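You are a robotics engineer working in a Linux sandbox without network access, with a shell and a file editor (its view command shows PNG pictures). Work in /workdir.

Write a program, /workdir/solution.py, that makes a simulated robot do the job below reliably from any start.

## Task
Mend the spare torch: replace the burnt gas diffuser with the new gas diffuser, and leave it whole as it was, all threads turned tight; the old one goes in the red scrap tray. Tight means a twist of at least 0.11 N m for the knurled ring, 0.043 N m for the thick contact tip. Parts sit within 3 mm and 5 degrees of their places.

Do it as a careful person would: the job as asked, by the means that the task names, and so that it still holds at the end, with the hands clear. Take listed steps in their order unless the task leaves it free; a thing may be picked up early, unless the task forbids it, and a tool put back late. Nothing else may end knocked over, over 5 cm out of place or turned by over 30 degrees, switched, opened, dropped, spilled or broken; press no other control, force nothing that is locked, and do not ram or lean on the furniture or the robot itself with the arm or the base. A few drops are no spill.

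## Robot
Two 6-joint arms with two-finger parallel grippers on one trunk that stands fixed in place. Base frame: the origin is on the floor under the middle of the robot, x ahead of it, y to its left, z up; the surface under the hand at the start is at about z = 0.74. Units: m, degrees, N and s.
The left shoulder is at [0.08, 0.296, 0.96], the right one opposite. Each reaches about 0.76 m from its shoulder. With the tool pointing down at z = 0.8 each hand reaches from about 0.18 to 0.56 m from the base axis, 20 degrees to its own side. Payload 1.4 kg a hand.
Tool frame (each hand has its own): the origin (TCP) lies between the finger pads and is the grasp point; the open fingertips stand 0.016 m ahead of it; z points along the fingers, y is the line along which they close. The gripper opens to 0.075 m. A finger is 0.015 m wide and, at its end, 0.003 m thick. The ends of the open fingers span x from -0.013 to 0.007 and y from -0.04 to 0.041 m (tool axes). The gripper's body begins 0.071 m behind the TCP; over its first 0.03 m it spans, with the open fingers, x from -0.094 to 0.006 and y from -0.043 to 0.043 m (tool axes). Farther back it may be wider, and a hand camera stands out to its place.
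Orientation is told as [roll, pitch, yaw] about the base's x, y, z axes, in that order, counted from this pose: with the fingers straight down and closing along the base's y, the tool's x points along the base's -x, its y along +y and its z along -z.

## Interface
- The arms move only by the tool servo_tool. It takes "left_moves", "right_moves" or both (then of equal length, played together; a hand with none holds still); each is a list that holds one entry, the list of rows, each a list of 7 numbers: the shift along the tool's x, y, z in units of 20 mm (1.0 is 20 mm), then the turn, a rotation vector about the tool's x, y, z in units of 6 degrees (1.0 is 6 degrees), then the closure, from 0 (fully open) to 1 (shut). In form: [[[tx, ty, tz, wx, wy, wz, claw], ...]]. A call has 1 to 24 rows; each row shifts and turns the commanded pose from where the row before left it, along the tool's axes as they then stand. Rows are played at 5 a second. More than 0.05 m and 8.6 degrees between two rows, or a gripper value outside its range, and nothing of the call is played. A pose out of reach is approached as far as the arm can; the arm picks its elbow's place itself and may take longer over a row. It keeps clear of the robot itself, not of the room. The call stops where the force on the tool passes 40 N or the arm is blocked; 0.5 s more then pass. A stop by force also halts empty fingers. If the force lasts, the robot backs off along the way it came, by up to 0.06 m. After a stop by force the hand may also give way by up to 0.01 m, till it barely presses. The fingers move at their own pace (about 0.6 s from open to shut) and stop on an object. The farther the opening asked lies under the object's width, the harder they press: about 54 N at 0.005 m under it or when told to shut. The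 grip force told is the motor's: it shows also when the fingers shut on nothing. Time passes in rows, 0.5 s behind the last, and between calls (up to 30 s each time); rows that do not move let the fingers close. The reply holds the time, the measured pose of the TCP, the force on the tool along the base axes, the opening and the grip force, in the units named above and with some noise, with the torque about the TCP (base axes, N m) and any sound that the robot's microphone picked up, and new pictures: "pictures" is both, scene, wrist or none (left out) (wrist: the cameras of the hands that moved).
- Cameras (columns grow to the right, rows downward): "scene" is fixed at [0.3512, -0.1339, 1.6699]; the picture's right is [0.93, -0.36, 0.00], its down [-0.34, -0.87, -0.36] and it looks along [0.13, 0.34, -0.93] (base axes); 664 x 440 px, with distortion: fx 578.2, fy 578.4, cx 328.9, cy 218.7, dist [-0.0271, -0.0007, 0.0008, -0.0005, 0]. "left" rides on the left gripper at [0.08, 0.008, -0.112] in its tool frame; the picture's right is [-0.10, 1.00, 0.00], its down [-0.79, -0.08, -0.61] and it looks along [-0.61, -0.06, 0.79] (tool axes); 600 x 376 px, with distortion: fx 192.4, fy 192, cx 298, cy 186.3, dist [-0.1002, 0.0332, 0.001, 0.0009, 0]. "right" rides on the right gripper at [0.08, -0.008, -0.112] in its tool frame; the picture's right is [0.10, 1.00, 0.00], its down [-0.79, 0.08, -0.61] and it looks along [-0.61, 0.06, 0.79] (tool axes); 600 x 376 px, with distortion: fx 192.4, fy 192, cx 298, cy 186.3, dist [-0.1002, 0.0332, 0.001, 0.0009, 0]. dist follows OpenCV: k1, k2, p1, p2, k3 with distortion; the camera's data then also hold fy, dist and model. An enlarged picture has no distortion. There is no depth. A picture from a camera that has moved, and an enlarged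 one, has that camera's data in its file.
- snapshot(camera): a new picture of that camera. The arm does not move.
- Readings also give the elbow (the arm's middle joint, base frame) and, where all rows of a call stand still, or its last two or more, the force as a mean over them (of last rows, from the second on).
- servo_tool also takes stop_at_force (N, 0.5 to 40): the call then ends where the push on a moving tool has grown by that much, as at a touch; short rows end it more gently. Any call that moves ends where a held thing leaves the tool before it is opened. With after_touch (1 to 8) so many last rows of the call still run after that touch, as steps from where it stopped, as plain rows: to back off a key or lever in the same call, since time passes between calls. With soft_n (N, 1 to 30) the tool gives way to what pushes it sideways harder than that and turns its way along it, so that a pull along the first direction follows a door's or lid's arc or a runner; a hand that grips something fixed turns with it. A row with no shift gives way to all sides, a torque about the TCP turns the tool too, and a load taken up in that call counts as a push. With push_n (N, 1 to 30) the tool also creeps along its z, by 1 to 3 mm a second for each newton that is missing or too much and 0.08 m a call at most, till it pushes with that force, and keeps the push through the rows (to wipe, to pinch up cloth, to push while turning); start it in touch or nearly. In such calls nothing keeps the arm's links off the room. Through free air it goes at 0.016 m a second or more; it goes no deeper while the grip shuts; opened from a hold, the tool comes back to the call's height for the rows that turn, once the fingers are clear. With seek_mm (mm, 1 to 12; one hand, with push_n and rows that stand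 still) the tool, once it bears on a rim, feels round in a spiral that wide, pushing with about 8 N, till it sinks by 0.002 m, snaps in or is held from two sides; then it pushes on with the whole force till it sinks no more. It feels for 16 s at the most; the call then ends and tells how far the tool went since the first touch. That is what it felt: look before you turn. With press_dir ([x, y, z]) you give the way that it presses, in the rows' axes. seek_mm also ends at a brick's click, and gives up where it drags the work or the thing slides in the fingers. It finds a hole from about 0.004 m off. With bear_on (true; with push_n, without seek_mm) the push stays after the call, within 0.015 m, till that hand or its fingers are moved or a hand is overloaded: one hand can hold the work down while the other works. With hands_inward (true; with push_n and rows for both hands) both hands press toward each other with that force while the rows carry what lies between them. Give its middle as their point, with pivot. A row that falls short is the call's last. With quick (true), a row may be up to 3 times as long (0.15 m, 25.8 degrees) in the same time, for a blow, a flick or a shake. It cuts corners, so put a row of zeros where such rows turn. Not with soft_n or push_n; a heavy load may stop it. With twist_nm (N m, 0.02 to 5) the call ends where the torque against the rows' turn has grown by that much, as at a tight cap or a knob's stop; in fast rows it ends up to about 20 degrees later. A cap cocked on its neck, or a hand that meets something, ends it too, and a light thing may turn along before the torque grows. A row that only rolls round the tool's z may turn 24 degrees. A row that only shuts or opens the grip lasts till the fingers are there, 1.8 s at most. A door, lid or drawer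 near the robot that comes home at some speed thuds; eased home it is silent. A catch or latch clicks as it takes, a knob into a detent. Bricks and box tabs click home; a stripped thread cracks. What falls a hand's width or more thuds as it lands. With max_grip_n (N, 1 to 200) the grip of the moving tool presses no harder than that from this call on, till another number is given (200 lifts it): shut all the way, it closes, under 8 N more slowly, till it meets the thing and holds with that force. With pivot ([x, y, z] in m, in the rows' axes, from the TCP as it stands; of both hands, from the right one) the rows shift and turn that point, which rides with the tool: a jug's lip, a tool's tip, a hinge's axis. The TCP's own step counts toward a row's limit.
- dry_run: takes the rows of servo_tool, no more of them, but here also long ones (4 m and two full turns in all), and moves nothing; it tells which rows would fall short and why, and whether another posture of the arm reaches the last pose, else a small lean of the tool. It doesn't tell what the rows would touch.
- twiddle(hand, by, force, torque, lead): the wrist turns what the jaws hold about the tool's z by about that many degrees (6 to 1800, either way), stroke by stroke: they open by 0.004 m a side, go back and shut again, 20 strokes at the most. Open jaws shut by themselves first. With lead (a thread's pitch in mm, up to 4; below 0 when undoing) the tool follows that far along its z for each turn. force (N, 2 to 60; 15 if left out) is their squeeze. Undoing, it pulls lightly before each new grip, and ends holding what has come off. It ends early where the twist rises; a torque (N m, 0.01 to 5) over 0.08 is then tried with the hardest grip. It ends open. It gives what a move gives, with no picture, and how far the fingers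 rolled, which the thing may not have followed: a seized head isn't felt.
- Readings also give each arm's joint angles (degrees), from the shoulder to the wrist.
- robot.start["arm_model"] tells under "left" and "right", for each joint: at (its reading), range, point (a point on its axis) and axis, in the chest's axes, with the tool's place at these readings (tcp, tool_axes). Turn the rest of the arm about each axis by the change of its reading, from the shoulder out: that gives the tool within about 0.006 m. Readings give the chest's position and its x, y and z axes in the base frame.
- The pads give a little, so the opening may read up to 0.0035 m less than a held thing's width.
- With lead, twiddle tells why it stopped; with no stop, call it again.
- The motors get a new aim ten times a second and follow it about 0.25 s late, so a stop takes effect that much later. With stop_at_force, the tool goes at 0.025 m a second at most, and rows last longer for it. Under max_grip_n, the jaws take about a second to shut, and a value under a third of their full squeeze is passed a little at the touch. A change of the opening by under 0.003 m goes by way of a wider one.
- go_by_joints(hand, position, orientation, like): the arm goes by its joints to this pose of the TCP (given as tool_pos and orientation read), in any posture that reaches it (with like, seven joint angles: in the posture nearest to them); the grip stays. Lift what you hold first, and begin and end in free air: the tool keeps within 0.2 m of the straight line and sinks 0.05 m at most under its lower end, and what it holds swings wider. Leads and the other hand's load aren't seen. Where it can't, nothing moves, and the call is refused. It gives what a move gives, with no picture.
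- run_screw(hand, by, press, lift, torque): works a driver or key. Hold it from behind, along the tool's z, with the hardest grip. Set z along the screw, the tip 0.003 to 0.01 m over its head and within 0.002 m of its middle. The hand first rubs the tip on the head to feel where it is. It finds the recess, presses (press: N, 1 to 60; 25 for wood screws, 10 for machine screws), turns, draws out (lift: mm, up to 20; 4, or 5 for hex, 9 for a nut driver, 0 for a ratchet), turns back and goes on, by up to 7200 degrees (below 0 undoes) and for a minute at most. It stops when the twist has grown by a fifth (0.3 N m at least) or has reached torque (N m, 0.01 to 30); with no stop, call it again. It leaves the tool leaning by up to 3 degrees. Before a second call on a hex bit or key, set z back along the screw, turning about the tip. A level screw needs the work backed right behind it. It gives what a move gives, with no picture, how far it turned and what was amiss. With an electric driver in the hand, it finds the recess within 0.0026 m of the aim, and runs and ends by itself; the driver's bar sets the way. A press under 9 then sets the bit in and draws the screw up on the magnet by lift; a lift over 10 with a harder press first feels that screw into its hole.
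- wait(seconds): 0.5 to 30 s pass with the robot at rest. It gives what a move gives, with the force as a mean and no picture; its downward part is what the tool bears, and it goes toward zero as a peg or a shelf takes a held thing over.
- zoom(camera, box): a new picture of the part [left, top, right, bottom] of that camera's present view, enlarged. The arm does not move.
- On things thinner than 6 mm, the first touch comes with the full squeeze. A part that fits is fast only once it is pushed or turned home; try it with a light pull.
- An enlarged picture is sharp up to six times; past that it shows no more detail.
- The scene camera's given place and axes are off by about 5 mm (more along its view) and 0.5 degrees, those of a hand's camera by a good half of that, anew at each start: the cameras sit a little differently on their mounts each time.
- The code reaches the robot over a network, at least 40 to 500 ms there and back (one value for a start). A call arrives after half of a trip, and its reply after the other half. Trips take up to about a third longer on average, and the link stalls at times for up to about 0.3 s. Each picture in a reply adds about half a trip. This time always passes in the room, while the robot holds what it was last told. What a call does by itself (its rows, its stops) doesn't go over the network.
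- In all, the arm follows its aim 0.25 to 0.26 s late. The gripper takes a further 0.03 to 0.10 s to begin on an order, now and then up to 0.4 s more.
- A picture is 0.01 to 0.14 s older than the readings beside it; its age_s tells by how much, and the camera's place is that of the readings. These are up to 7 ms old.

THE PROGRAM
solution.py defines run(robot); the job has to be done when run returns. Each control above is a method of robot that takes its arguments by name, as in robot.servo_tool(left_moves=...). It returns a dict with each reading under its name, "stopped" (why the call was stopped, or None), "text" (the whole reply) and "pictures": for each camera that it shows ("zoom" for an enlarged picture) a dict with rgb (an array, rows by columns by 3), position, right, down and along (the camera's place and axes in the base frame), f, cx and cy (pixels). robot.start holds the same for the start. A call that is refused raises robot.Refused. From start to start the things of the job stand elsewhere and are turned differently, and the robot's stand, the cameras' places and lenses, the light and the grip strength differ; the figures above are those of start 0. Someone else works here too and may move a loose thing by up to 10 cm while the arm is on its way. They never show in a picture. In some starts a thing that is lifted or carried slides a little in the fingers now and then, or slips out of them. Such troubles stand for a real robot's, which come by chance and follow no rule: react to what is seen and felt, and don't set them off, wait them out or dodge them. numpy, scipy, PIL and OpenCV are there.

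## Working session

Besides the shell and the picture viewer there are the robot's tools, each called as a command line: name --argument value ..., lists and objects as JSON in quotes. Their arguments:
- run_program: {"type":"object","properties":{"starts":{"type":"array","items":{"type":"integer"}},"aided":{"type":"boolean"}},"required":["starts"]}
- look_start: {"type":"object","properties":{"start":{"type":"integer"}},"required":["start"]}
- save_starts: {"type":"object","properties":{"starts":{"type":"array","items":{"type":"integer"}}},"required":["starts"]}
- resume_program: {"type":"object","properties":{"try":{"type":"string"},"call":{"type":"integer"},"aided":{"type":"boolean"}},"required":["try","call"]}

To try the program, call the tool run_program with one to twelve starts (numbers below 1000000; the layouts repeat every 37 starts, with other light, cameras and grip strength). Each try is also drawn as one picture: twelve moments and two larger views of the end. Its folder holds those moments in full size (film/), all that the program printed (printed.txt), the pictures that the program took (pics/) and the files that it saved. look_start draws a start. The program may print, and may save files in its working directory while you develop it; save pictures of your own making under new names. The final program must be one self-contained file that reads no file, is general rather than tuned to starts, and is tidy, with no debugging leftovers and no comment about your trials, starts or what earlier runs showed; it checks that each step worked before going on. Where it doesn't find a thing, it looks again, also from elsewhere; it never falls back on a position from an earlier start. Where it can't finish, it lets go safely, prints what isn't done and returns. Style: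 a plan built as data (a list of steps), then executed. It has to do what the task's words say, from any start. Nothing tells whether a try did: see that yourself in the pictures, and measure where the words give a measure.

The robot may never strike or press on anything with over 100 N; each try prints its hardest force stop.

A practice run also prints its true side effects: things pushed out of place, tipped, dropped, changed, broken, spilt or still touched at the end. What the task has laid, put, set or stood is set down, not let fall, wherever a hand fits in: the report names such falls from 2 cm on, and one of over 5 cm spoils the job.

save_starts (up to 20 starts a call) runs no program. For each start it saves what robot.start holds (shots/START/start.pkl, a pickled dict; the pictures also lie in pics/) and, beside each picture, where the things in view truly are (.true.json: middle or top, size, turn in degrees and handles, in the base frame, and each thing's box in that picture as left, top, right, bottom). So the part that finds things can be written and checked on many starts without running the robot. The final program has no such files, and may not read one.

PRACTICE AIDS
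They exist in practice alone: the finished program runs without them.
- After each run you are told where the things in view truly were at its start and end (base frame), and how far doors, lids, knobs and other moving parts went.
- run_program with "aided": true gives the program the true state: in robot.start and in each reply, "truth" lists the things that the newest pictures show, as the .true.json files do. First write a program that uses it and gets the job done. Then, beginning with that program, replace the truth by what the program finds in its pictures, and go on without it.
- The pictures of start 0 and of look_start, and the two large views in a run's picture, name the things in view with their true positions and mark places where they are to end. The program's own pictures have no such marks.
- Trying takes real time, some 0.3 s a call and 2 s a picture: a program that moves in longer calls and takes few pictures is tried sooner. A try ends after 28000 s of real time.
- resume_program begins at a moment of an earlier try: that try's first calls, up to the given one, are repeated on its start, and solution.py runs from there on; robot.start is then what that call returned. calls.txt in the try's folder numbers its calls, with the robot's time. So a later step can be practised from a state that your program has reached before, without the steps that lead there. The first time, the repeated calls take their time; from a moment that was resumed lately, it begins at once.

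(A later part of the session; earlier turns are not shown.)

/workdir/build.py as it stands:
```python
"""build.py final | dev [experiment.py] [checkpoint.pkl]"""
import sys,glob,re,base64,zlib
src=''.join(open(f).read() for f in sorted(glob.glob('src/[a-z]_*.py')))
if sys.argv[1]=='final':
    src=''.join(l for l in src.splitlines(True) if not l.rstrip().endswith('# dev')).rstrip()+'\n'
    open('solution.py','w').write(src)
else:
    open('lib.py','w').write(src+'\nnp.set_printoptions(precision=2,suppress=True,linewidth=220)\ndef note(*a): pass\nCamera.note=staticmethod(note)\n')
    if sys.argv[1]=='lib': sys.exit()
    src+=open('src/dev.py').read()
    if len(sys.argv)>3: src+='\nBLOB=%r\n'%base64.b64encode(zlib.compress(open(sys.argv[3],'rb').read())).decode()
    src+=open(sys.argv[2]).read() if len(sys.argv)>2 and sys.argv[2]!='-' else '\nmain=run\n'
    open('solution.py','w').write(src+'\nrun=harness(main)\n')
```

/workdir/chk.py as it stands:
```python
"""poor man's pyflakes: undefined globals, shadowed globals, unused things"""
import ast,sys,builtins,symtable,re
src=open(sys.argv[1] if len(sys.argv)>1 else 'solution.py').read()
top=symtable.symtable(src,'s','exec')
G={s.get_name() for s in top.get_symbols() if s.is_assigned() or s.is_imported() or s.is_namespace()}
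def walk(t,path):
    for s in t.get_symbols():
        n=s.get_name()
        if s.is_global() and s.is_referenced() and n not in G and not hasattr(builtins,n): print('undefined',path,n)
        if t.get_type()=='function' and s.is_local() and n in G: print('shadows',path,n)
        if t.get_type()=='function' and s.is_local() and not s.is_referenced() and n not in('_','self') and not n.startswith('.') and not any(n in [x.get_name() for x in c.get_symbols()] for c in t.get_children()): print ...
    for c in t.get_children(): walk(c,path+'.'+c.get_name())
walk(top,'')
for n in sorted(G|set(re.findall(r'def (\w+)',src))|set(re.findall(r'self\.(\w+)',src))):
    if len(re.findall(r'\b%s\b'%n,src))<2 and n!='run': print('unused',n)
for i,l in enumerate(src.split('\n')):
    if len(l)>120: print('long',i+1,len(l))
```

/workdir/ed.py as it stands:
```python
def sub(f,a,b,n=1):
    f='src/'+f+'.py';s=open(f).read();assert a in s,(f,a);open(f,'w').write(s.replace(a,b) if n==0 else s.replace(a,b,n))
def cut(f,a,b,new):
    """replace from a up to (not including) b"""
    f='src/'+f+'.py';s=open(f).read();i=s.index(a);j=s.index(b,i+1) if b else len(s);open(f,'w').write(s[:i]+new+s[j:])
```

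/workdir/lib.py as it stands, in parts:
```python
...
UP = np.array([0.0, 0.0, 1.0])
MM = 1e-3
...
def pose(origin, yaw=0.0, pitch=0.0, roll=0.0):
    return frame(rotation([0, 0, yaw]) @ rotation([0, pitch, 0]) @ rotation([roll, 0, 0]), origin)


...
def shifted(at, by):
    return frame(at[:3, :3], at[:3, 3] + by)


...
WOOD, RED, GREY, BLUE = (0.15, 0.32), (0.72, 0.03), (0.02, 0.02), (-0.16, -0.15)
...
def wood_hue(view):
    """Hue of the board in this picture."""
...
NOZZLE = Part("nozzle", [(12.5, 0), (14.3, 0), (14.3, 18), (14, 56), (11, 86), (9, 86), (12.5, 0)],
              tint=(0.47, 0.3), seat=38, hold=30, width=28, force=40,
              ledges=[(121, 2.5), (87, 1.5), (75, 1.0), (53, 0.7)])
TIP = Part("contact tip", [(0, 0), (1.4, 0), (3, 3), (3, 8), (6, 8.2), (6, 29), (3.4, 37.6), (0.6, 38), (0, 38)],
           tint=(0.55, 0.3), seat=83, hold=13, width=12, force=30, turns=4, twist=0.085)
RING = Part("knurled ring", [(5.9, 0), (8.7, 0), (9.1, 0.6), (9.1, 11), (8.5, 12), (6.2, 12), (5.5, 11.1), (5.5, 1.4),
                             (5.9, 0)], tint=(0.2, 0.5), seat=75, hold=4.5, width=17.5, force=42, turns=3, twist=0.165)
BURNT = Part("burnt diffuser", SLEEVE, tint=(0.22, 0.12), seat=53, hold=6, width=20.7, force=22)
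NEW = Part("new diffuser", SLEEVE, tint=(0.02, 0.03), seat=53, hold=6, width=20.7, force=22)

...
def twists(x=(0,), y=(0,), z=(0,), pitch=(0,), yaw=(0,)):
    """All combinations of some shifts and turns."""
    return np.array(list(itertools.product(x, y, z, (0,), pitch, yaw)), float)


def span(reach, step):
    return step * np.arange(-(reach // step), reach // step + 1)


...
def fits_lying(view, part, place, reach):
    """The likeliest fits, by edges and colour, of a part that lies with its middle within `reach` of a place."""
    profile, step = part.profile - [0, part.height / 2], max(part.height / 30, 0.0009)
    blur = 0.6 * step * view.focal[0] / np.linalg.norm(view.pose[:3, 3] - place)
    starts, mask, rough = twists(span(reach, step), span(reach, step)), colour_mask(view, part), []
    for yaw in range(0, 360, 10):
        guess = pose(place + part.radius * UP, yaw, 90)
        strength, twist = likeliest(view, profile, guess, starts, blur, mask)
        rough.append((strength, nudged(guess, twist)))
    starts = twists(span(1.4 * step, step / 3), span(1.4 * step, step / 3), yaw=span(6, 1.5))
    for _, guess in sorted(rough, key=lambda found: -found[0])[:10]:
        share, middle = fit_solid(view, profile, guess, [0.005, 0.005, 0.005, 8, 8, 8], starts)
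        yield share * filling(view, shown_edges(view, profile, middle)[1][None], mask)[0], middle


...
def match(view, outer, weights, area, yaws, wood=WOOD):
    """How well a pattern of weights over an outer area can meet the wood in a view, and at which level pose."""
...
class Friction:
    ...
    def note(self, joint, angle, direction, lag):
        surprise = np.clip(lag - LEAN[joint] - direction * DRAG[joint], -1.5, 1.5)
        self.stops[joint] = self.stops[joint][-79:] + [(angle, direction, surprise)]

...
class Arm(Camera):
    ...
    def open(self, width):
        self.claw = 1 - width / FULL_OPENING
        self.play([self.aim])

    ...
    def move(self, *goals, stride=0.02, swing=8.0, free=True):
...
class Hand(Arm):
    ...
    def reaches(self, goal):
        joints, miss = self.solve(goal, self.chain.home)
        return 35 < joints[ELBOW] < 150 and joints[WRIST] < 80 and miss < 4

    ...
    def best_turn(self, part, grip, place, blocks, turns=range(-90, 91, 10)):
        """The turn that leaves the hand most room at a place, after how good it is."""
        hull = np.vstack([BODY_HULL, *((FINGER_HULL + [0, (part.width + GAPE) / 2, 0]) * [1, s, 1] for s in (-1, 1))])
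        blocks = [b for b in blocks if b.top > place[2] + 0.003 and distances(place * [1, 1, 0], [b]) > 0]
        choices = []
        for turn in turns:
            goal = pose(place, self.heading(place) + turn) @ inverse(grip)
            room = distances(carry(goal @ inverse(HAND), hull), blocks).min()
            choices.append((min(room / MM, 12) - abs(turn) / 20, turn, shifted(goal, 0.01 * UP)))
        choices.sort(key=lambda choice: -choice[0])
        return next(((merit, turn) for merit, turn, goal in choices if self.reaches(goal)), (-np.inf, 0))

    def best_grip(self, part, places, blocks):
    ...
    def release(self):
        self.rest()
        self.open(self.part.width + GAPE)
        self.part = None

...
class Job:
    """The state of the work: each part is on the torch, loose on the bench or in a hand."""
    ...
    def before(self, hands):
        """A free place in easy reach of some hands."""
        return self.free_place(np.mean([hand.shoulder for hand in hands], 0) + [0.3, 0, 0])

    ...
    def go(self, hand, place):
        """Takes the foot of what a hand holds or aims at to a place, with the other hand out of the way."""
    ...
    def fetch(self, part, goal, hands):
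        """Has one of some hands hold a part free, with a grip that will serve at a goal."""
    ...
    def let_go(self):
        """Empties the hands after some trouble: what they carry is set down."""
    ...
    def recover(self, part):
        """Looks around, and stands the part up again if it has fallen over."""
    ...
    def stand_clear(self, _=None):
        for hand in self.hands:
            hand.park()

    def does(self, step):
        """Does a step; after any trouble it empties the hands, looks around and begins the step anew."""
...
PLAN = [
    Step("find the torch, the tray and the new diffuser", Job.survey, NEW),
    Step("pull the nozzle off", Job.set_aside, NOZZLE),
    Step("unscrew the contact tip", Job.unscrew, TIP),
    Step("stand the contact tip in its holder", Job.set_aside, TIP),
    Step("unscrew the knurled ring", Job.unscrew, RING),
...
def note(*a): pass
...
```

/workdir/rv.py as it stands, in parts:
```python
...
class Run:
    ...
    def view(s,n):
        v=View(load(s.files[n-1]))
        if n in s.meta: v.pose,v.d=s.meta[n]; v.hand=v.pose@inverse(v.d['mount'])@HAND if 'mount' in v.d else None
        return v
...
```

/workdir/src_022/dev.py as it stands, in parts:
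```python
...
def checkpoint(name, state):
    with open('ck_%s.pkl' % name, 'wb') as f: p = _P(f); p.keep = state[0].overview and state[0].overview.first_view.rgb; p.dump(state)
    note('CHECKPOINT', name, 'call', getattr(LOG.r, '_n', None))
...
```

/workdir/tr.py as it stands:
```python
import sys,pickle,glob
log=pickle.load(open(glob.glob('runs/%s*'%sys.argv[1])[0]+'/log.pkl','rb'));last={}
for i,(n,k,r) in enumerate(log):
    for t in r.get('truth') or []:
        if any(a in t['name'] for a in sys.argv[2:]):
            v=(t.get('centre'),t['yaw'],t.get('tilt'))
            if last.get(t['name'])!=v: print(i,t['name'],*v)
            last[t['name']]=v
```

```bash
cd /workdir; grep "spot\|make_out\|TROUBLE\|DROP" runs/023_start43/dbg.txt | cut -c1-150 | awk '!/make_out/ || $NF>0.4' | tail -22; echo; for s in 37 45; do sed -n '/CHECKPOINT d3/,$p' runs/023_start$s/dbg.txt | grep -v "locate\|settle\|spun\|plate\|tray" | sed 's/TROUBLE.*\(.\{110\}\)$/TROUBLE \1/' | cut -c1-170 | awk '!/make_out/ || $NF>0.4' | head -24; echo; done
```

```text
#54 p20 85s make_out scene nozzle [-31.5 85.5 0. ] [-19.34 92.02 22.66] [-0.17 0.98 -0.02] 0.747
#60 p22 103s make_out left nozzle [-19.34 92.02 0. ] [-13.82 71.13 14.8 ] [0.22 -0.98 0. ] 0.532
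#89 p27 164s make_out scene nozzle [-105.63 190.94 -10. ] [-107.87 162.97 5.87] [-0.01 -1. -0.01] 0.74
#95 p29 177s make_out left nozzle [-107.87 162.97 -10. ] [-107.36 164.14 4.49] [-0.01 -1. -0.01] 0.759
#121 p34 231s make_out scene nozzle [-102.02 189.55 -10. ] [-101.8 189.63 5.36] [0.01 1. 0. ] 0.77
#127 p36 244s make_out left nozzle [-101.8 189.63 -10. ] [-101.17 188.75 2.3 ] [0. 1. -0.02] 0.784
#168 p42 326s make_out scene nozzle [-100.91 190.34 -10. ] [-100.51 190.49 33. ] [0. 0. 1.] 0.784
#174 p44 339s spot left nozzle [-100.51 190.49 -10. ] [-100.16 191.15 -9.98 0.04 0. ] 0.667
#190 p50 366s DROP nozzle [-99.52 238.7 95.61]
#192 p50 371s TROUBLE ^^^^^^^^^^^^^^ File "solution.py", line 1789, in act drop(job, part, rng); state.append(1); checkpoint("d%d" % k, (job, 1)); job
#201 p53 380s make_out scene nozzle [-82.5 168. -10. ] [-66.49 170.01 13.74] [0.98 -0.19 0.01] 0.664
#207 p55 396s make_out left nozzle [-66.49 170.01 -10. ] [-63.49 169.18 3.47] [-0.98 0.19 -0.08] 0.593
#252 p61 486s make_out scene nozzle [-98.13 190.57 -10. ] [-94.47 193.51 33. ] [0. 0. 1.] 0.521
#258 p63 500s spot left nozzle [-94.47 193.51 -10. ] [-93.06 188.7 -9.99 0.01 0. ] 0.399
#258 p63 500s TROUBLE b.fetch(part, rest, [job.main]) File "solution.py", line 1459, in fetch self.take(hand, part, grip, hand.best_turn(part, grip, p
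#263 p65 506s make_out scene nozzle [-94.47 193.51 -10. ] [-94.47 193.55 33. ] [0. 0. 1.] 0.515
#264 p66 506s make_out scene nozzle [-93. 198. -10.] [-95.25 192.14 33. ] [0. -0. 1.] 0.543
#270 p68 523s spot left nozzle [-95.25 192.14 -10. ] [-92.75 188.74 -9.99 0.01 0. ] 0.368
#270 p68 523s TROUBLE b.fetch(part, rest, [job.main]) File "solution.py", line 1459, in fetch self.take(hand, part, grip, hand.best_turn(part, grip, p
#275 p70 529s make_out scene nozzle [-95.25 192.14 -10. ] [-94.47 193.52 33. ] [0. 0. 1.] 0.524
#281 p72 542s spot left nozzle [-94.47 193.52 -10. ] [-92.78 188.1 -9.99 0.01 0. ] 0.402
#281 p72 542s TROUBLE b.fetch(part, rest, [job.main]) File "solution.py", line 1459, in fetch self.take(hand, part, grip, hand.best_turn(part, grip, p

#270 p76 535s CHECKPOINT d3 call 271
#270 p76 535s TROUBLE  Trouble("the %s is not in the fingers" % self.part.name) <run_path>.Trouble: the nozzle is not in the fingers
#278 p79 542s make_out scene nozzle [-94.5 186. -10. ] [-75.09 191.75 3.89] [1. 0.05 0.06] 0.607
#278 p79 542s straddle left 6.99 [0. 12. 0.] -16.1 False
#284 p81 561s make_out left nozzle [-75.09 191.75 -10. ] [-77.73 191.89 10.88] [1. 0.03 0.09] 0.725
#284 p81 561s straddle left 6.94 [0. 12. 0.] -17.2 False
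#290 p82 578s slid [-77.73 191.89 -6. ] [-77.2 192.8 -4.4 1.9 -12.1 -0. ] foot [-77.19 192.82 -4.39] [0.5 -0. 1.5] 0.02 46.2 0.1
#291 p82 580s slid [-77.73 191.89 -8.44] [-76.3 191.5 -6.7 1.7 -12.2 0.1] foot [-76.31 191.48 -6.68] [0.4 0.5 2. ] 0.04 46.2 0.1
#292 p82 583s slid [-77.73 191.89 -12.48] [-76.1 192.2 -8.1 1.7 -12.3 0.1] foot [-76.1 192.24 -8.12] [-1.4 -0.2 7.4] -0.08 46.2 0.1
#300 p83 602s slid [-100. 100. -6.] [-102. 99.1 -7.1 97.8 -11.5 0.5] foot [-101.95 99.08 -7.13] [0.1 0.8 0.2] -0.03 27.7 32.4
#301 p83 604s slid [-100. 100. -10.64] [-102.3 99.3 -8. 97.6 -11.9 0.5] foot [-102.32 99.26 -7.96] [-2.1 0.3 3.4] 0.01 27.7 32.4
#310 p86 617s make_out scene nozzle [-102.32 99.26 -10. ] [-101.03 97.97 4. ] [-0.13 0.99 0.01] 0.714
#310 p86 617s straddle left 10.8 [0. -0. 0.] -84.9 True
#316 p88 632s make_out left nozzle [-101.03 97.97 -10. ] [-99.82 93.56 6.84] [-0.12 0.99 0.07] 0.634
#316 p88 632s straddle left 10.8 [0. -0. 0.] -84.4 True
#322 p89 649s slid [-99.82 93.56 -6. ] [-101. 93.4 -5.9 -82.9 -0. -0.2] foot [-101. 93.36 -5.86] [0.2 -0.8 1.3] 0.05 45.8 0.1
#323 p89 651s slid [-99.82 93.56 -9.43] [-102.5 93.5 -9. -82.8 0.1 -0.7] foot [-102.52 93.49 -8.98] [-2.4 0.4 3.3] 0 45.7 0.1
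#324 p89 653s slid [-99.82 93.56 -13. ] [-102.1 93.9 -9.1 -82.7 0. -0.5] foot [-102.11 93.87 -9.15] [-1.5 -0.6 10. ] 0 45.4 0.2
#327 p89 660s !! servo_tool stopped in row 13 (left hand): the held thing left the tool; the commanded pose is now the measured one ['stopped in row 13 (left hand): the h
#328 p89 661s TROUBLE arly (stopped in row 13 (left hand): the held thing left the tool; the commanded pose is now the measured one)
#336 p91 671s make_out scene nozzle [-96.51 92.44 -10. ] [-131.91 78.16 4.09] [-0.06 1. 0.01] 0.762
#336 p91 671s straddle left 10.8 [0. -0. 0.] -84.8 True
#342 p93 686s make_out left nozzle [-131.91 78.16 -10. ] [-131.67 76.72 2.36] [-0.06 1. -0.03] 0.832
#342 p93 686s straddle left 10.8 [0. -0. 0.] -84.1 True

#176 p52 287s CHECKPOINT d3 call 177
#176 p52 287s TROUBLE  Trouble("the %s is not in the fingers" % self.part.name) <run_path>.Trouble: the nozzle is not in the fingers
#184 p55 292s make_out scene nozzle [-124.5 120. -10. ] [-115.81 138.99 3.3 ] [-0.87 -0.49 -0.01] 0.67
#184 p55 292s straddle left 12.7 [0. -0. 0.] 46.1 True
#190 p57 308s make_out left nozzle [-115.81 138.99 -10. ] [-116.01 138.97 3.2 ] [-0.87 -0.5 -0.02] 0.787
#190 p57 308s straddle left 12.7 [0. -0. 0.] 46.3 True
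#196 p58 323s slid [-116.01 138.97 -6. ] [-116.2 139.4 -6.3 29.7 -0.2 0.1] foot [-116.18 139.45 -6.35] [-0.2 -0.5 1.4] 0.04 46.5 0
#197 p58 325s slid [-116.01 138.97 -9.81] [-113.7 138.8 -8.9 29.7 -0.6 -0.3] foot [-113.71 138.81 -8.89] [-1. 0.1 1.2] 0.04 46.5 0.1
#198 p58 327s slid [-116.01 138.97 -13.26] [-114.2 138.6 -9.8 29.6 -0.5 -0.2] foot [-114.23 138.59 -9.78] [-1.4 0.3 6. ] 0.03 46.5 0.4
#205 p59 342s slid [-100. 200. -6.] [-100.5 199.3 -6.2 -54.3 0.1 -0. ] foot [-100.46 199.28 -6.22] [0.1 -0.4 0.1] 0.01 28.7 34
#206 p59 344s slid [-100. 200. -9.74] [-100.4 199. -9.2 -54.3 0.1 -0.1] foot [-100.44 198.99 -9.17] [-1.2 -0.8 1.4] -0.04 28.7 33.5
#207 p59 346s slid [-100. 200. -13.26] [-100.1 199.6 -9.6 -54.2 0.1 0.1] foot [-100.07 199.58 -9.61] [-0.5 -0.2 7. ] -0.08 28.7 33.3
#211 p59 353s slid [-100.07 199.58 -6.28] [-93.7 200.6 -3.1 -54.6 -30.2 0.8] foot [-93.71 200.63 -3.12] [-1.9 -0.9 1.2] -0.01 45.7 0
#212 p59 355s slid [-100.07 199.58 -9.64] [-97.9 199.7 -7.1 -54.4 -30. 0.2] foot [-97.86 199.67 -7.15] [-0.2 0.5 4.4] -0.03 45.3 0.3
#213 p59 357s slid [-100.07 199.58 -13. ] [-97.8 200.2 -7.3 -53.9 -30.6 -0.2] foot [-97.82 200.17 -7.26] [-2.7 1. 9.4] 0.02 45.4 0.1
#215 p59 359s regripped [41.3 -2.4 -11.5 -0.2 -59.4 -0.1] [-97.4 199.6 -6.8 -54. -30.6 -0.1] foot [-74.99 164.65 4.3 ] [-0.4 -0.5 0.3] 0.01 27.8 33
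#219 p59 371s !! servo_tool stopped in row 3 (left hand): the held thing left the tool; the commanded pose is now the measured one ['stopped in row 3 (left hand): the hel
#220 p59 372s TROUBLE early (stopped in row 3 (left hand): the held thing left the tool; the commanded pose is now the measured one)
#229 p62 380s make_out scene nozzle [-88.5 210. -10. ] [-88.23 209.11 33. ] [0. 0. 1.] 0.788
#229 p62 380s cpu 54.3
```

```bash
cd /workdir; python3 tr.py 023_start43 nozzle | awk '$1>=192' | awk 'NR%3==1' | tail -14;  python3 tr.py 023_start37 nozzle | awk '$1>=320 && $1<=330'; python3 tr.py 023_start45 nozzle | awk '$1>=215 && $1<=222'; tail -8 runs/023_start37/dbg.txt | cut -c1-500; python3 rv.py 023_start43 3 .7 20 22 53 55 61 63
```

```text
192 copper nozzle [0.387, 0.271, 0.762] -93.0 79
219 copper nozzle [0.384, 0.27, 0.899] -91.0 80
224 copper nozzle [0.35, 0.291, 0.76] -138.0 82
229 copper nozzle [0.351, 0.29, 0.755] -146.0 90
236 copper nozzle [0.348, 0.29, 0.888] -146.0 90
240 copper nozzle [0.355, 0.289, 0.789] -81.0 179
245 copper nozzle [0.356, 0.289, 0.783] -81.0 180
326 copper nozzle [0.35, 0.298, 0.754] -173.0 90
327 copper nozzle [0.321, 0.278, 0.755] 3.0 90
215 copper nozzle [0.353, 0.303, 0.754] 36.0 90
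216 copper nozzle [0.352, 0.302, 0.888] 36.0 90
218 copper nozzle [0.364, 0.309, 0.783] -138.0 2
219 copper nozzle [0.359, 0.308, 0.784] -137.0 6
220 copper nozzle [0.36, 0.308, 0.784] -137.0 6
221 copper nozzle [0.363, 0.31, 0.783] -137.0 0
222 copper nozzle [0.364, 0.31, 0.783] -137.0 0
#349 p94 706s slid [-131.67 76.72 -9.03] [-132.1 76.8 -8.9 -86.4 0. -0.3] foot [-132.15 76.79 -8.92] [-1.8 -0.7 1.8] -0.03 46.2 0.1
#350 p94 708s slid [-131.67 76.72 -12.22] [-132.2 76. -9.2 -86.5 0.1 -0.2] foot [-132.22 75.99 -9.19] [-1.3 0.2 7. ] -0.02 46.2 0
#356 p95 721s locate [59 4] [0.08 0. 0.01 0. -0.04 -0.03 0.01 -0.02 0.01] [-0.82 0.75 0.11]
#357 p95 724s slid [-100. 100. -6.] [-100.3 99.5 -7. -47.1 -0.1 -0.1] foot [-100.33 99.47 -7.05] [-0.1 -0.3 -0.2] -0.05 28.6 32.4
#358 p95 726s slid [-100. 100. -10.62] [-100.9 100.3 -9.2 -47.1 0.1 -0.2] foot [-100.86 100.27 -9.19] [-3.1 -0.1 5. ] -0.04 28.6 32
#359 p95 728s slid [-100. 100. -14.2] [-100.6 99.5 -9.2 -47.2 0.1 -0.1] foot [-100.55 99.53 -9.18] [-1.2 0. 10.3] 0.01 28.6 32.5
#361 p95 730s TROUBLE ~~~~~^^^^^^^^^^^^^^^^^^^^^ File "solution.py", line 1030, in holding return self.eased(pose(place, self.heading(place) + self.turn), self.grip) ~~~~~~~~~~^^^^^^^^^^^^^^^^^^^^^^^^^^^^^^^^^^^^^^^^^^^^^^^^^^^^^^^^^ File "solution.py", line 1026, in eased raise Trouble("a place is out of the %s arm's reach" % self.name) <run_path>.Trouble: a place is out of the left arm's reach
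#364 p95 738s cpu 79
```

View /workdir/tmp/m.png

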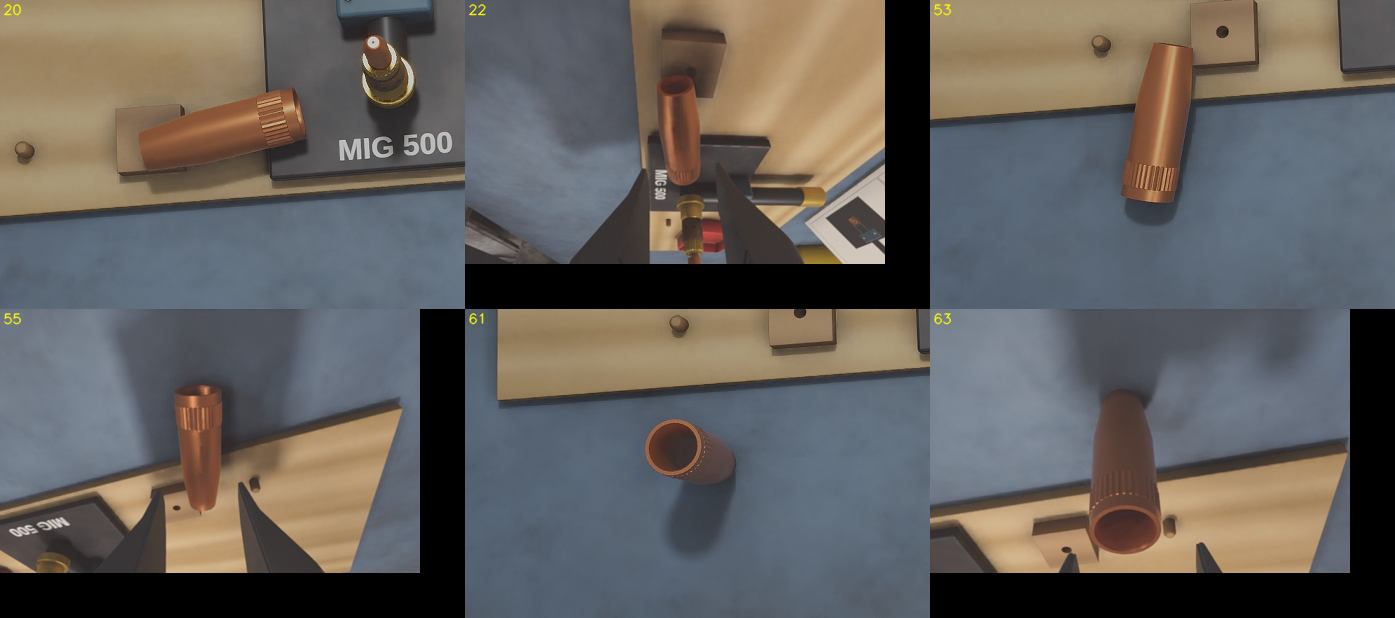

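```bash
cd /workdir; python3 - <<'E'
from ed import *
sub('c_parts','''    for yaw in range(0, 360, 10):
        guess = pose(place + part.radius * UP, yaw, 90)''','''    for yaw, propped in itertools.product(range(0, 360, 10), (0, 0.01)):
        guess = pose(place + (part.radius + propped) * UP, yaw, 90)''')
sub('c_parts','-found[0])[:10]','-found[0])[:16]')
sub('c_parts','''starts = twists(span(1.4 * step, step / 3), span(1.4 * step, step / 3), yaw=span(6, 1.5))''','''starts = twists(span(1.4 * step, step / 3), span(1.4 * step, step / 3), yaw=span(6, 1.5))''')
E
python3 build.py lib; cat > tmp/l5.py <<'E'
import sys,re,time; sys.path.insert(0,'.')
from rv import *
P={p.name:p for p in (NOZZLE,TIP,RING,BURNT,NEW)}
for d in sorted(glob.glob('runs/023_start4[3]')+glob.glob('runs/023_start37')+glob.glob('runs/022_start38')):
    R=Run(d[5:])
    for l in open(d+'/dbg.txt'):
        m=re.match(r'#(\d+) p(\d+) \S+ make_out (\w+) ([a-z ]+) \[(.*?)\] \[(.*?)\] \[(.*?)\] (\S+)',l)
        if m and float(m[8])>.52 and m[4]!='new diffuser':
            v=R.view(int(m[2])); pl=np.array(m[5].split(),float)*1e-3; part=P[m[4]]
            w=R.view(6 if m[3]=='left' else 3); red,blue=np.subtract(WOOD,wood_hue(w)); v.rgb=v.rgb*np.exp([red,0,-blue],dtype=np.float32)
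            t=time.time(); F=sorted(fits_lying(v,part,pl,part.height/2+.003),key=lambda f:-f[0]); s,at=F[0]
            other=max([f[0] for f in F if f[1][:3,2]@at[:3,2]<0]+[0])
            print(d[9:],m[2],m[3],'old',m[6],'|',m[7],m[8],'new',(at[:3,3]*1e3).round(),at[:3,2],'%.2f flip %.2f %.1fs'%(s,other,time.time()-t))
E
python3 tmp/l5.py
```

```text
start38 51 left old -176.18 277.77 5.08 | -0.92 0.39 -0.02 0.822 new [-176.  278.    5.] [-0.92  0.39 -0.02] 0.82 flip 0.49 4.8s
start38 53 left old -175.44 277.21 3.39 | -0.92 0.39 -0.01 0.737 new [-175.  277.    3.] [-0.92  0.39 -0.01] 0.74 flip 0.46 4.9s
start38 83 left old -103.92 207.67 28.93 | -0. 0. 1. 0.581 new [-83. 201.  10.] [-0.91  0.4   0.05] 0.31 flip 0.28 4.9s
start38 116 scene old -99.35 124.52 -3.17 | 0.88 -0.47 -0.01 0.633 new [-100.  124.    3.] [ 0.88 -0.47  0.06] 0.68 flip 0.49 2.2s
start38 118 left old -100.17 125.35 -1.56 | 0.89 -0.46 -0.  0.713 new [-100.  125.   -2.] [ 0.89 -0.46 -0.  ] 0.71 flip 0.47 2.2s
start38 123 scene old -104.09 134.16 6.13 | 0.14 0.99 -0.  0.696 new [-105.  134.   13.] [0.14 0.99 0.02] 0.71 flip 0.47 2.2s
start38 125 left old -102.3 133.65 -2.29 | 0.14 0.99 0.03 0.724 new [-102.  134.   -2.] [0.14 0.99 0.03] 0.72 flip 0.44 2.0s
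start37 20 scene old -109.09 259.8 33.04 | 0. 0. 1. 0.801 new [-83. 246.   3.] [ 0.82 -0.58  0.01] 0.20 flip 0.17 5.1s
start37 31 scene old -105.35 73.19 4.95 | -0.73 0.68 -0.01 0.681 new [-106.   73.    7.] [-0.73  0.68 -0.01] 0.70 flip 0.46 5.4s
start37 33 left old -101.35 70.57 8.05 | -0.72 0.69 0.09 0.536 new [-103.   72.   15.] [-0.72  0.69  0.04] 0.56 flip 0.47 4.9s
start37 39 scene old -104.51 99.16 33.  | 0. 0. 1. 0.752 new [-75. 111.   5.] [-0.9  -0.43  0.02] 0.11 flip 0.11 5.5s
start37 50 scene old -98.15 109.76 4.85 | -1. -0. -0.01 0.724 new [-98. 110.   5.] [-1.   -0.   -0.01] 0.72 flip 0.47 5.6s
start37 52 left old -96.98 110. 2.7  | -1. -0. -0.02 0.676 new [-97. 110.   3.] [-1.   -0.   -0.02] 0.68 flip 0.50 5.0s
start37 58 scene old -98.28 101.11 33.  | 0. 0. 1. 0.781 new [-71. 112.  14.] [-0.9  -0.44 -0.01] 0.12 flip 0.12 5.4s
start37 68 scene old -111.39 252.93 33.  | 0. 0. 1. 0.81 new [-89. 235.  13.] [ 0.8 -0.6  0. ] 0.20 flip 0.17 6.2s
start37 79 scene old -75.09 191.75 3.89 | 1. 0.05 0.06 0.607 new [-76. 191.   6.] [1.   0.05 0.06] 0.61 flip 0.51 6.5s
start37 81 left old -77.73 191.89 10.88 | 1. 0.03 0.09 0.725 new [-78. 192.  11.] [1.   0.03 0.09] 0.73 flip 0.55 5.6s
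start37 86 scene old -101.03 97.97 4.  | -0.13 0.99 0.01 0.714 new [-101.   98.    4.] [-0.13  0.99  0.01] 0.71 flip 0.55 6.1s
start37 88 left old -99.82 93.56 6.84 | -0.12 0.99 0.07 0.634 new [-101.  100.   10.] [-0.13  0.99 -0.04] 0.72 flip 0.47 5.7s
start37 91 scene old -131.91 78.16 4.09 | -0.06 1. 0.01 0.762 new [-132.   78.    4.] [-0.06  1.    0.01] 0.76 flip 0.53 6.1s
start37 93 left old -131.67 76.72 2.36 | -0.06 1. -0.03 0.832 new [-132.   77.    2.] [-0.06  1.   -0.03] 0.83 flip 0.49 5.6s
start43 20 scene old -19.34 92.02 22.66 | -0.17 0.98 -0.02 0.747 new [-20.  92.  25.] [-0.17  0.99 -0.02] 0.75 flip 0.54 6.2s
start43 22 left old -13.82 71.13 14.8  | 0.22 -0.98 0.  0.532 new [-19.  93.  25.] [-0.16  0.99 -0.05] 0.79 flip 0.53 5.7s
start43 27 scene old -107.87 162.97 5.87 | -0.01 -1. -0.01 0.74 new [-108.  162.    9.] [-0.01 -1.    0.  ] 0.76 flip 0.46 6.1s
start43 29 left old -107.36 164.14 4.49 | -0.01 -1. -0.01 0.759 new [-107.  164.    4.] [-0.01 -1.   -0.01] 0.76 flip 0.45 5.7s
start43 34 scene old -101.8 189.63 5.36 | 0.01 1. 0.  0.77 new [-102.  190.    5.] [0.01 1.   0.  ] 0.77 flip 0.51 6.1s
start43 36 left old -101.17 188.75 2.3  | 0. 1. -0.02 0.784 new [-101.  189.    3.] [ 0.    1.   -0.01] 0.79 flip 0.46 5.6s
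start43 42 scene old -100.51 190.49 33.  | 0. 0. 1. 0.784 new [-126.  206.    3.] [-0.84  0.54  0.03] 0.16 flip 0.14 6.1s
start43 53 scene old -66.49 170.01 13.74 | 0.98 -0.19 0.01 0.664 new [-68. 168.  22.] [ 0.98 -0.2   0.05] 0.68 flip 0.60 6.2s
start43 55 left old -63.49 169.18 3.47 | -0.98 0.19 -0.08 0.593 new [-63. 170.  14.] [ 0.97 -0.24  0.01] 0.64 flip 0.59 5.6s
start43 61 scene old -94.47 193.51 33.  | 0. 0. 1. 0.521 new [-60. 196.  14.] [ 0.96 -0.28 -0.01] 0.16 flip 0.11 6.2s
start43 66 scene old -95.25 192.14 33.  | 0. -0. 1. 0.543 new [-58. 202.   4.] [ 0.97 -0.22  0.  ] 0.16 flip 0.14 6.0s
start43 70 scene old -94.47 193.52 33.  | 0. 0. 1. 0.524 new [-60. 195.  14.] [ 0.96 -0.27 -0.01] 0.17 flip 0.12 6.0s
```

```bash
cd /workdir; python3 - <<'E'
from ed import *
sub('e_hand','''            choices.append((min(room / MM, 12) - abs(turn) / 20, turn, shifted(goal, 0.01 * UP)))
        choices.sort(key=lambda choice: -choice[0])
        return next(((merit, turn) for merit, turn, goal in choices if self.reaches(goal)), (-np.inf, 0))
''','''            choices.append((min(room / MM, 12) - abs(turn) / 20, turn, goal))
        for merit, turn, goal in sorted(choices, key=lambda choice: -choice[0]):
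            if all(self.reaches(shifted(goal, by * UP)) for by in (0.01, -0.01)):
                return merit, turn
        return -np.inf, 0
''')
E
cat > e17.py <<'E'

def topple(job, part, rng):
    """dev: lay a part on its side somewhere, as a drop would"""
    hand = job.fetch(part, job.before([job.main]), [job.main])
    place = job.before([hand]) + [0, .03, 0]
    hand.turn = rng.uniform(-60, 60)
    job.go(hand, place + UP * .026)
    hand.move(hand.hand @ pose([0, 0, 0], 0, 25 if part is TIP else 55))
    hand.release()
    job.loose[part] = place
    job.stand_clear()

def main(robot):
    job = Job(robot)
    rng = np.random.default_rng(int(abs(robot.start['left_tool_pos'][0]) * 1e4))
    for number, step in enumerate(PLAN[:6]):
        note("STEP", number, step.words)
        if not job.does(step): return
        if number in (0, 3, 5):
            try:
                topple(job, step.part, rng)
                checkpoint("t%d" % number, (job, number))
                job.recover(step.part)
                print(step.part.name, 'stands')
            except Trouble as t:
                note("TROUBLE", traceback.format_exc()[-400:]); print(step.part.name, t)
                job.let_go(); job.stand_clear()
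E
python3 build.py dev e17.py; python3 chk.py | grep "undefined\|shadows"
```

```text
undefined .run BLOB
undefined .run HOOK
shadows .harness main
shadows .harness run
```

run_program --starts '[38,39,46,48]' --aided true

```text
start 38: the program ran to its end; ended at 694 s after 345 calls; force stops 0; side effects: none; picture: runs/024_start38/film.png
truly, at the start (base frame, m): new gas diffuser middle [0.379, 0.052, 0.751], turned 153.0 degrees; thick contact tip middle [0.452, 0.1, 0.852], turned -90.0 degrees; copper nozzle middle [0.452, 0.1, 0.831], turned -90.0 degrees; scrap top [0.46, -0.135, 0.754], turned -90.0 degrees; spare torch neck middle [0.505, 0.1, 0.795], turned -90.0 degrees; red scrap tray middle [0.46, -0.135, 0.762], turned -90.0 degrees; torch parts board middle [0.52, 0.1, 0.751], turned -90.0 degrees
truly, at the end (base frame, m): new gas diffuser middle [0.379, 0.052, 0.751], turned 153.0 degrees; knurled ring middle [0.354, 0.24, 0.746], turned -59.0 degrees; thick contact tip middle [0.369, 0.326, 0.746], turned 139.0 degrees; copper nozzle middle [0.341, 0.357, 0.783], turned -53.0 degrees; burnt gas diffuser middle [0.458, 0.099, 0.814], turned -90.0 degrees; scrap top [0.464, -0.136, 0.754], turned -90.0 degrees
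new diffuser the left hand does not come to rest in its place
contact tip stands
knurled ring a place is out of the left arm's reach

start 39: the program ran to its end; ended at 674 s after 313 calls; force stops 1, the hardest at 40 N; side effects: tn tip is still touched; tn diffuser is still touched; picture: runs/024_start39/film.png
truly, at the start (base frame, m): new gas diffuser middle [0.566, -0.071, 0.761], turned -139.0 degrees; copper nozzle middle [0.502, 0.05, 0.831], turned -90.0 degrees; scrap top [0.51, -0.185, 0.754], turned -90.0 degrees; red scrap tray middle [0.51, -0.185, 0.762], turned -90.0 degrees; spare torch neck middle [0.555, 0.05, 0.795], turned -90.0 degrees; torch parts board middle [0.57, 0.05, 0.751], turned -90.0 degrees
truly, at the end (base frame, m): new gas diffuser middle [0.366, 0.288, 0.752], turned -49.0 degrees; knurled ring middle [0.501, 0.05, 0.831], turned -90.0 degrees; thick contact tip middle [0.327, 0.188, 0.79], turned 96.0 degrees; copper nozzle middle [0.397, 0.209, 0.755], turned 23.0 degrees; burnt gas diffuser middle [0.501, 0.05, 0.814], turned -90.0 degrees; scrap top [0.51, -0.185, 0.754], turned -90.0 degrees; spare torch neck middle [0.554, 0.05, 0.795], turned -90.0 degrees; torch parts board middle [0.57, 0.05, 0.751], turned -90.0 degrees; red scrap tray middle [0.51, -0.185, 0.762], turned -90.0 degrees
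new diffuser stands
contact tip a place is out of the left arm's reach
EXC Trouble('a move ended early (stopped in row 6 (left hand): the force on the tool passed its limit at 40 N (the readings are from after the stop); the commanded pose is now the measured one)')

start 46: the program ran to its end; ended at 752 s after 395 calls; force stops 0; side effects: none; picture: runs/024_start46/film.png
truly, at the start (base frame, m): new gas diffuser middle [0.443, 0.05, 0.761], turned 141.0 degrees; thick contact tip middle [0.452, 0.15, 0.852], turned -90.0 degrees; copper nozzle middle [0.452, 0.15, 0.831], turned -90.0 degrees; scrap top [0.401, -0.06, 0.754], turned -153.0 degrees; red scrap tray middle [0.401, -0.06, 0.762], turned -153.0 degrees; spare torch neck middle [0.505, 0.15, 0.795], turned -90.0 degrees; torch parts board middle [0.52, 0.15, 0.751], turned -90.0 degrees
truly, at the end (base frame, m): new gas diffuser middle [0.34, 0.033, 0.751], turned 50.0 degrees; knurled ring middle [0.352, 0.29, 0.746], turned -53.0 degrees; thick contact tip middle [0.435, 0.286, 0.773], turned -91.0 degrees; copper nozzle middle [0.342, 0.409, 0.783], turned -50.0 degrees; burnt gas diffuser middle [0.452, 0.15, 0.814], turned -90.0 degrees; scrap top [0.401, -0.06, 0.754], turned -153.0 degrees
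new diffuser a place is out of the left arm's reach
contact tip stands
knurled ring a place is out of the left arm's reach

start 48: the program ran to its end; ended at 789 s after 474 calls; force stops 0; side effects: none; picture: runs/024_start48/film.png
truly, at the start (base frame, m): new gas diffuser middle [0.456, 0.005, 0.761], turned -108.0 degrees; thick contact tip middle [0.452, 0.1, 0.852], turned -90.0 degrees; copper nozzle middle [0.452, 0.1, 0.831], turned -90.0 degrees; scrap top [0.427, -0.113, 0.754], turned -156.0 degrees; red scrap tray middle [0.427, -0.113, 0.762], turned -156.0 degrees; spare torch neck middle [0.504, 0.1, 0.795], turned -90.0 degrees; torch parts board middle [0.52, 0.1, 0.751], turned -90.0 degrees
truly, at the end (base frame, m): 
new diffuser stands
contact tip a place is out of the left arm's reach
knurled ring stands
```

```bash
cd /workdir; for s in 38 39 46 48; do echo == $s; grep "STEP\|CHECK\|TROUBLE\|straddle\|regripped\|make_out\|!!\|fetch" runs/024_start$s/dbg.txt | sed 's/TROUBLE.*in \([a-z_]*\) .*in \([a-z_]*\) .*Trouble: \(.*\)$/TROUBLE \1 \2 \3/' | cut -c1-150 | awk '!/make_out/ || $NF>0.45' | grep -v "pop\|STEP [124]"| head -24; done
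```

```text
== 38
#0 p0 0s STEP 0 find the torch, the tray and the new diffuser
#8 p4 6s make_out scene new diffuser [-70.5 -50.5 -10. ] [-73.65 -47.93 1. ] [0. -0. 1.] 0.891
#8 p4 6s fetch left new diffuser 8.67 [0. 8. 0.]
#74 p16 189s TROUBLE approach its the left hand does not come to rest in its place
#77 p16 196s fetch left nozzle 10.4 [0. 8. 0.]
#175 p43 383s STEP 3 stand the contact tip in its holder
#199 p51 424s fetch left contact tip 12 [0. -0. 0.]
#238 p60 500s CHECKPOINT t3 call 239
#246 p68 500s make_out scene contact tip [16.5 -10.5 11.8] [16.03 -9.96 30.8 ] [0. 0. 1.] 0.555
#296 p80 615s STEP 5 set the knurled ring aside
#308 p84 634s fetch left knurled ring 12 [0. -0. 0.]
#328 p92 665s TROUBLE topple move a place is out of the left arm's reach
== 39
#0 p0 0s STEP 0 find the torch, the tray and the new diffuser
#8 p4 7s make_out scene new diffuser [67.5 -124. 0. ] [63.22 -121.15 11. ] [0. -0. 1.] 0.824
#8 p4 7s fetch left new diffuser 6.22 [0. 22. 0.]
#47 p16 103s CHECKPOINT t0 call 48
#49 p18 103s make_out scene new diffuser [-140. 270. -10.] [-131.97 280.42 14.65] [0.69 0.72 0.03] 0.971
#49 p18 103s straddle left 7 [0. -0. 0.] 40 False
#55 p20 118s make_out left new diffuser [-131.97 280.42 -10. ] [-130.42 280.73 0.4 ] [-0.7 -0.71 -0.02] 0.867
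#55 p20 118s straddle left 13 [0. -0. 0.] 39.3 True
#79 p22 176s regripped [13.5 0.6 0.7 -0.1 -42. 0.3] [-140.6 239.8 -7. -41.4 -30. -0.1] foot [-131.76 232.81 0.35] [-0. 0. 0.4] -0.03 18.9 21.8
#97 p26 212s make_out scene new diffuser [-139.61 240.19 -10. ] [-137.48 238.73 1. ] [0. -0. 1.] 0.811
#97 p26 212s fetch left nozzle 10.4 [0. 8. 0.]
#198 p52 436s STEP 3 stand the contact tip in its holder
#216 p59 469s fetch left contact tip 11 [0. -0. 0.]
#240 p66 515s CHECKPOINT t3 call 241
#242 p68 515s make_out scene contact tip [-190. 190. -10.] [-165.01 186.43 6.07] [1. -0.07 0.02] 0.678
#242 p68 515s straddle left -2.93 [0. 12. 0.] 8.79 False
#248 p70 529s make_out left contact tip [-165.01 186.43 -10. ] [-164.11 186.24 -2.87] [1. -0.07 0. ] 0.798
#248 p70 529s straddle left -2.91 [0. 12. 0.] 8.42 False
#275 p75 587s make_out scene contact tip [-186.83 158.46 -10. ] [-187.67 158.46 -4.09] [0.25 0.97 -0.01] 0.734
#275 p75 587s straddle left 10.8 [0. -0. 0.] -84.9 True
#282 p77 603s make_out left contact tip [-187.67 158.46 -10. ] [-186.38 160.06 -3.57] [0.25 0.97 -0.01] 0.826
#282 p77 603s straddle left 10.7 [0. -0. 0.] -85.1 True
#306 p79 657s regripped [24.2 -0.7 -11. -0.2 -60. -1.7] [-192.5 168.2 -6.6 -77.9 -30. -0.1] foot [-187.73 142.22 -4. ] [0.3 0.1 -0.1] 0 11.2 25.1
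#308 p79 662s TROUBLE travel move a place is out of the left arm's reach
== 46
#0 p0 0s STEP 0 find the torch, the tray and the new diffuser
#8 p4 6s make_out scene new diffuser [-7.5 -101.5 0. ] [-9.25 -101.07 11. ] [-0. -0. 1.] 0.836
#8 p4 6s fetch left new diffuser 7.9 [0. -0. 0.]
#43 p16 82s TROUBLE topple move a place is out of the left arm's reach
#60 p20 114s fetch left nozzle 10.4 [0. 8. 0.]
#153 p46 295s STEP 3 stand the contact tip in its holder
#172 p53 327s fetch left contact tip 12 [0. -0. 0.]
#200 p61 378s CHECKPOINT t3 call 201
#202 p63 378s make_out scene contact tip [-100. 170. -10.] [-89.72 181.95 5.67] [0.52 0.85 0.03] 0.81
#202 p63 378s straddle left 5.3 [0. 12. 0.] 50.1 False
#208 p65 391s make_out left contact tip [-89.72 181.95 -10. ] [-89.19 184.51 -3.27] [0.53 0.85 0.01] 0.742
#208 p65 391s straddle left 4.74 [0. -0. 0.] 49.2 False
#234 p70 443s make_out scene contact tip [-97.71 139.8 -10. ] [-98.67 138.2 6.29] [-0.09 1. 0.02] 0.798
#234 p70 443s straddle left 9.24 [0. -15. 0.] -85.3 True
#240 p72 457s make_out left contact tip [-98.67 138.2 -10. ] [-97.75 140.67 -3.24] [-0.09 1. 0.01] 0.759
#240 p72 457s straddle left 9.21 [0. -15. 0.] -85.9 True
#265 p74 511s regripped [22.8 0.4 -10.8 0.3 -59.6 0. ] [-102.7 135.9 -6.3 39.9 -30.4 0.2] foot [-83.71 152.35 -4. ] [-0. -0.3 0.1] 0.02 11 26.7
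#289 p83 554s make_out scene contact tip [-17.68 135.14 4. ] [-17.94 134.41 23. ] [-0. 0. 1.] 0.78
#345 p97 668s STEP 5 set the knurled ring aside
#358 p101 689s fetch left knurled ring 12 [0. -0. 0.]
#378 p109 722s TROUBLE topple move a place is out of the left arm's reach
== 48
#0 p0 0s STEP 0 find the torch, the tray and the new diffuser
#8 p4 5s make_out scene new diffuser [6. -94. 0.] [3.91 -95.37 11. ] [-0. 0. 1.] 0.867
#8 p4 5s fetch left new diffuser 5.1 [0. -0. 0.]
#51 p16 87s CHECKPOINT t0 call 52
#53 p18 87s make_out scene new diffuser [-100. 230. -10.] [-89.47 219.29 13.91] [-0.94 0.33 0.03] 0.988
#53 p18 87s straddle left 13.8 [0. -0. 0.] -23.8 True
#59 p20 99s make_out left new diffuser [-89.47 219.29 -10. ] [-88.96 225.32 0.9 ] [-0.94 0.33 -0.02] 0.872
#59 p20 99s straddle left 13.8 [0. -0. 0.] -25 True
#83 p22 148s regripped [11.6 2.3 0.1 -0.5 -41.2 0.6] [-101.5 198.3 -5.6 -48.8 -30.8 -0.5] foot [-93.2 192.38 0.35] [-0.4 0.2 0.4] -0.03 19.2 17.8
#99 p26 173s make_out scene new diffuser [-100.52 201.19 -10. ] [-102.72 198.01 1. ] [0. 0. 1.] 0.845
#99 p26 173s fetch left nozzle 10.4 [0. 8. 0.]
#209 p56 361s STEP 3 stand the contact tip in its holder
#228 p63 387s fetch left contact tip 12 [0. -0. 0.]
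#257 p71 431s CHECKPOINT t3 call 258
#259 p73 431s make_out scene contact tip [-100. 150. -10.] [-87.4 127.43 5.33] [0.63 -0.78 -0.03] 0.742
#259 p73 431s straddle left 5.88 [0. 12. 0.] -38.3 False
#265 p75 442s make_out left contact tip [-87.4 127.43 -10. ] [-87.44 131.43 -2.45] [0.62 -0.79 -0. ] 0.715
#265 p75 442s straddle left 5.8 [0. 12. 0.] -40 False
#292 p80 488s make_out scene contact tip [-97.43 117.9 -10. ] [-98.36 114.7 5.55] [0.17 0.99 0.02] 0.818
#292 p80 488s straddle left 10.8 [0. -0. 0.] -84.3 True
#298 p82 500s make_out left contact tip [-98.36 114.7 -10. ] [-97.48 118.49 -2.68] [0.17 0.99 0.02] 0.758
#298 p82 500s straddle left 10.7 [0. -0. 0.] -85 True
#319 p84 539s TROUBLE holding eased a place is out of the left arm's reach
#371 p96 631s STEP 5 set the knurled ring aside
```

```bash
cd /workdir; awk '/^#(2[0-9]|3[0-9]) /' runs/024_start38/dbg.txt | cut -c1-190; python3 rv.py 024_start38 3 .7 9 10 11 12 14 16
```

```text
#20 p8 37s locate [115 65] [0.37 -0.45 0.11 -0.01 -0.15 -0.02 0.14 0.03 -0.05] [-0.43 0.04 -0.01]
#20 p8 37s errors [0.07 -0.08 0.25 0.49 0.56 1.83 0. 1.23 -0.03 3.69 10.02 -0. 0.02 -0.01 -0.01 -0.04 0.01 -0.01 0.01 -0.01 0. -0.12 -0.78 0.05 -0. 0. -0.07]
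#23 p9 44s locate [113 58] [-1.16 0.84 0.26 -0. 0.11 -0.03 -0.03 -0.14 0.03] [-0.29 0.07 -0.07]
#25 p10 46s spot left new diffuser [-73.65 -47.93 -10. ] [-73.31 -48.15 -9.98 -0.01 0.01] 0.711
#26 p10 48s settle [-0.62 -1.87 -1.47 -0.62 0.69 -0.23] [0. 0.9 0. -0.97 -1.48 0. ] [-0.08 -0.83 0.04 0.84 1.41 0.03]
#27 p10 50s settle [-0.73 -1.87 -1.28 -0.56 0.65 -0.25] [0. 1.19 -0.75 0. -1.57 0. ] [-0.08 -0.74 -0.23 1.36 1.5 0.42]
#28 p10 52s settle [-0.59 -1.94 -1.32 -0.7 0.32 -0.38] [0. 1.27 -0.87 0. -1.59 0. ] [-0.02 -0.65 -0.45 1.81 1.56 0.55]
#29 p10 55s settle [-0.35 -1.95 -1.38 -0.9 -0.06 -0.53] [0. 0. 1.57 -3.09 -1.7 -1.04] [-0.06 -0.43 -0.79 1.79 1.72 0.84]
#30 p10 57s settle [-0.89 -1.68 -1.36 -0.64 0.25 -0.47] [0. 1.28 -0.78 0. -1.78 -0.56] [0.03 -0.9 0.21 0.92 1.83 0.45]
#31 p10 60s settle [-0.49 -1.92 -1.19 -0.84 0.02 -0.42] [0. 0. 1.42 -2.79 -1.83 -0.77] [-0.03 -0.55 -0.36 1.26 1.84 0.06]
#33 p11 62s locate [122 44] [0.53 1.07 0.62 0.25 -0.37 0.09 -0.06 0.08 -0.12] [-0.32 -0.06 -0.04]
#34 p11 65s settle [-10.25 -10.1 -22.74 -3.17 3.6 -0.42] [-0.43 4.13 0. -2.61 -5.73 0. ] [0.44 -3.89 -0.23 2.57 6.21 0.72]
#35 p11 68s settle [-11.34 -9.67 -21.5 -3.12 3.74 -0.65] [-0.39 3.98 0. -2.2 -6. 0. ] [0.38 -3.95 -0.04 2.14 6.12 0.45]
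#36 p11 72s settle [-11.49 -9.08 -20.65 -2.91 3.71 -0.77] [-0.32 4.74 -1.57 0. -5.69 1.3 ] [0.34 -3.55 -0.96 3.07 5.99 1.7 ]
#37 p11 75s settle [-11.65 -7.29 -20.34 -3.05 2.89 -1.56] [-0.34 2.45 3.02 -5.53 -6.17 -2.77] [0.44 -3.07 -1.16 2.64 6.85 1.23]
#38 p11 78s settle [-12.96 -7.84 -18.48 -2.87 3.88 -1.12] [-0.41 4.16 -1. 0. -6.59 0. ] [0.34 -3.38 -0.76 2.75 6.49 0.79]
#39 p11 82s settle [-11.12 -8.39 -18.07 -3.32 2.84 -1.27] [-0.34 2.36 2.78 -5.21 -6.67 -1.92] [0.45 -2.92 -1.21 2.64 7.25 0.91]
```

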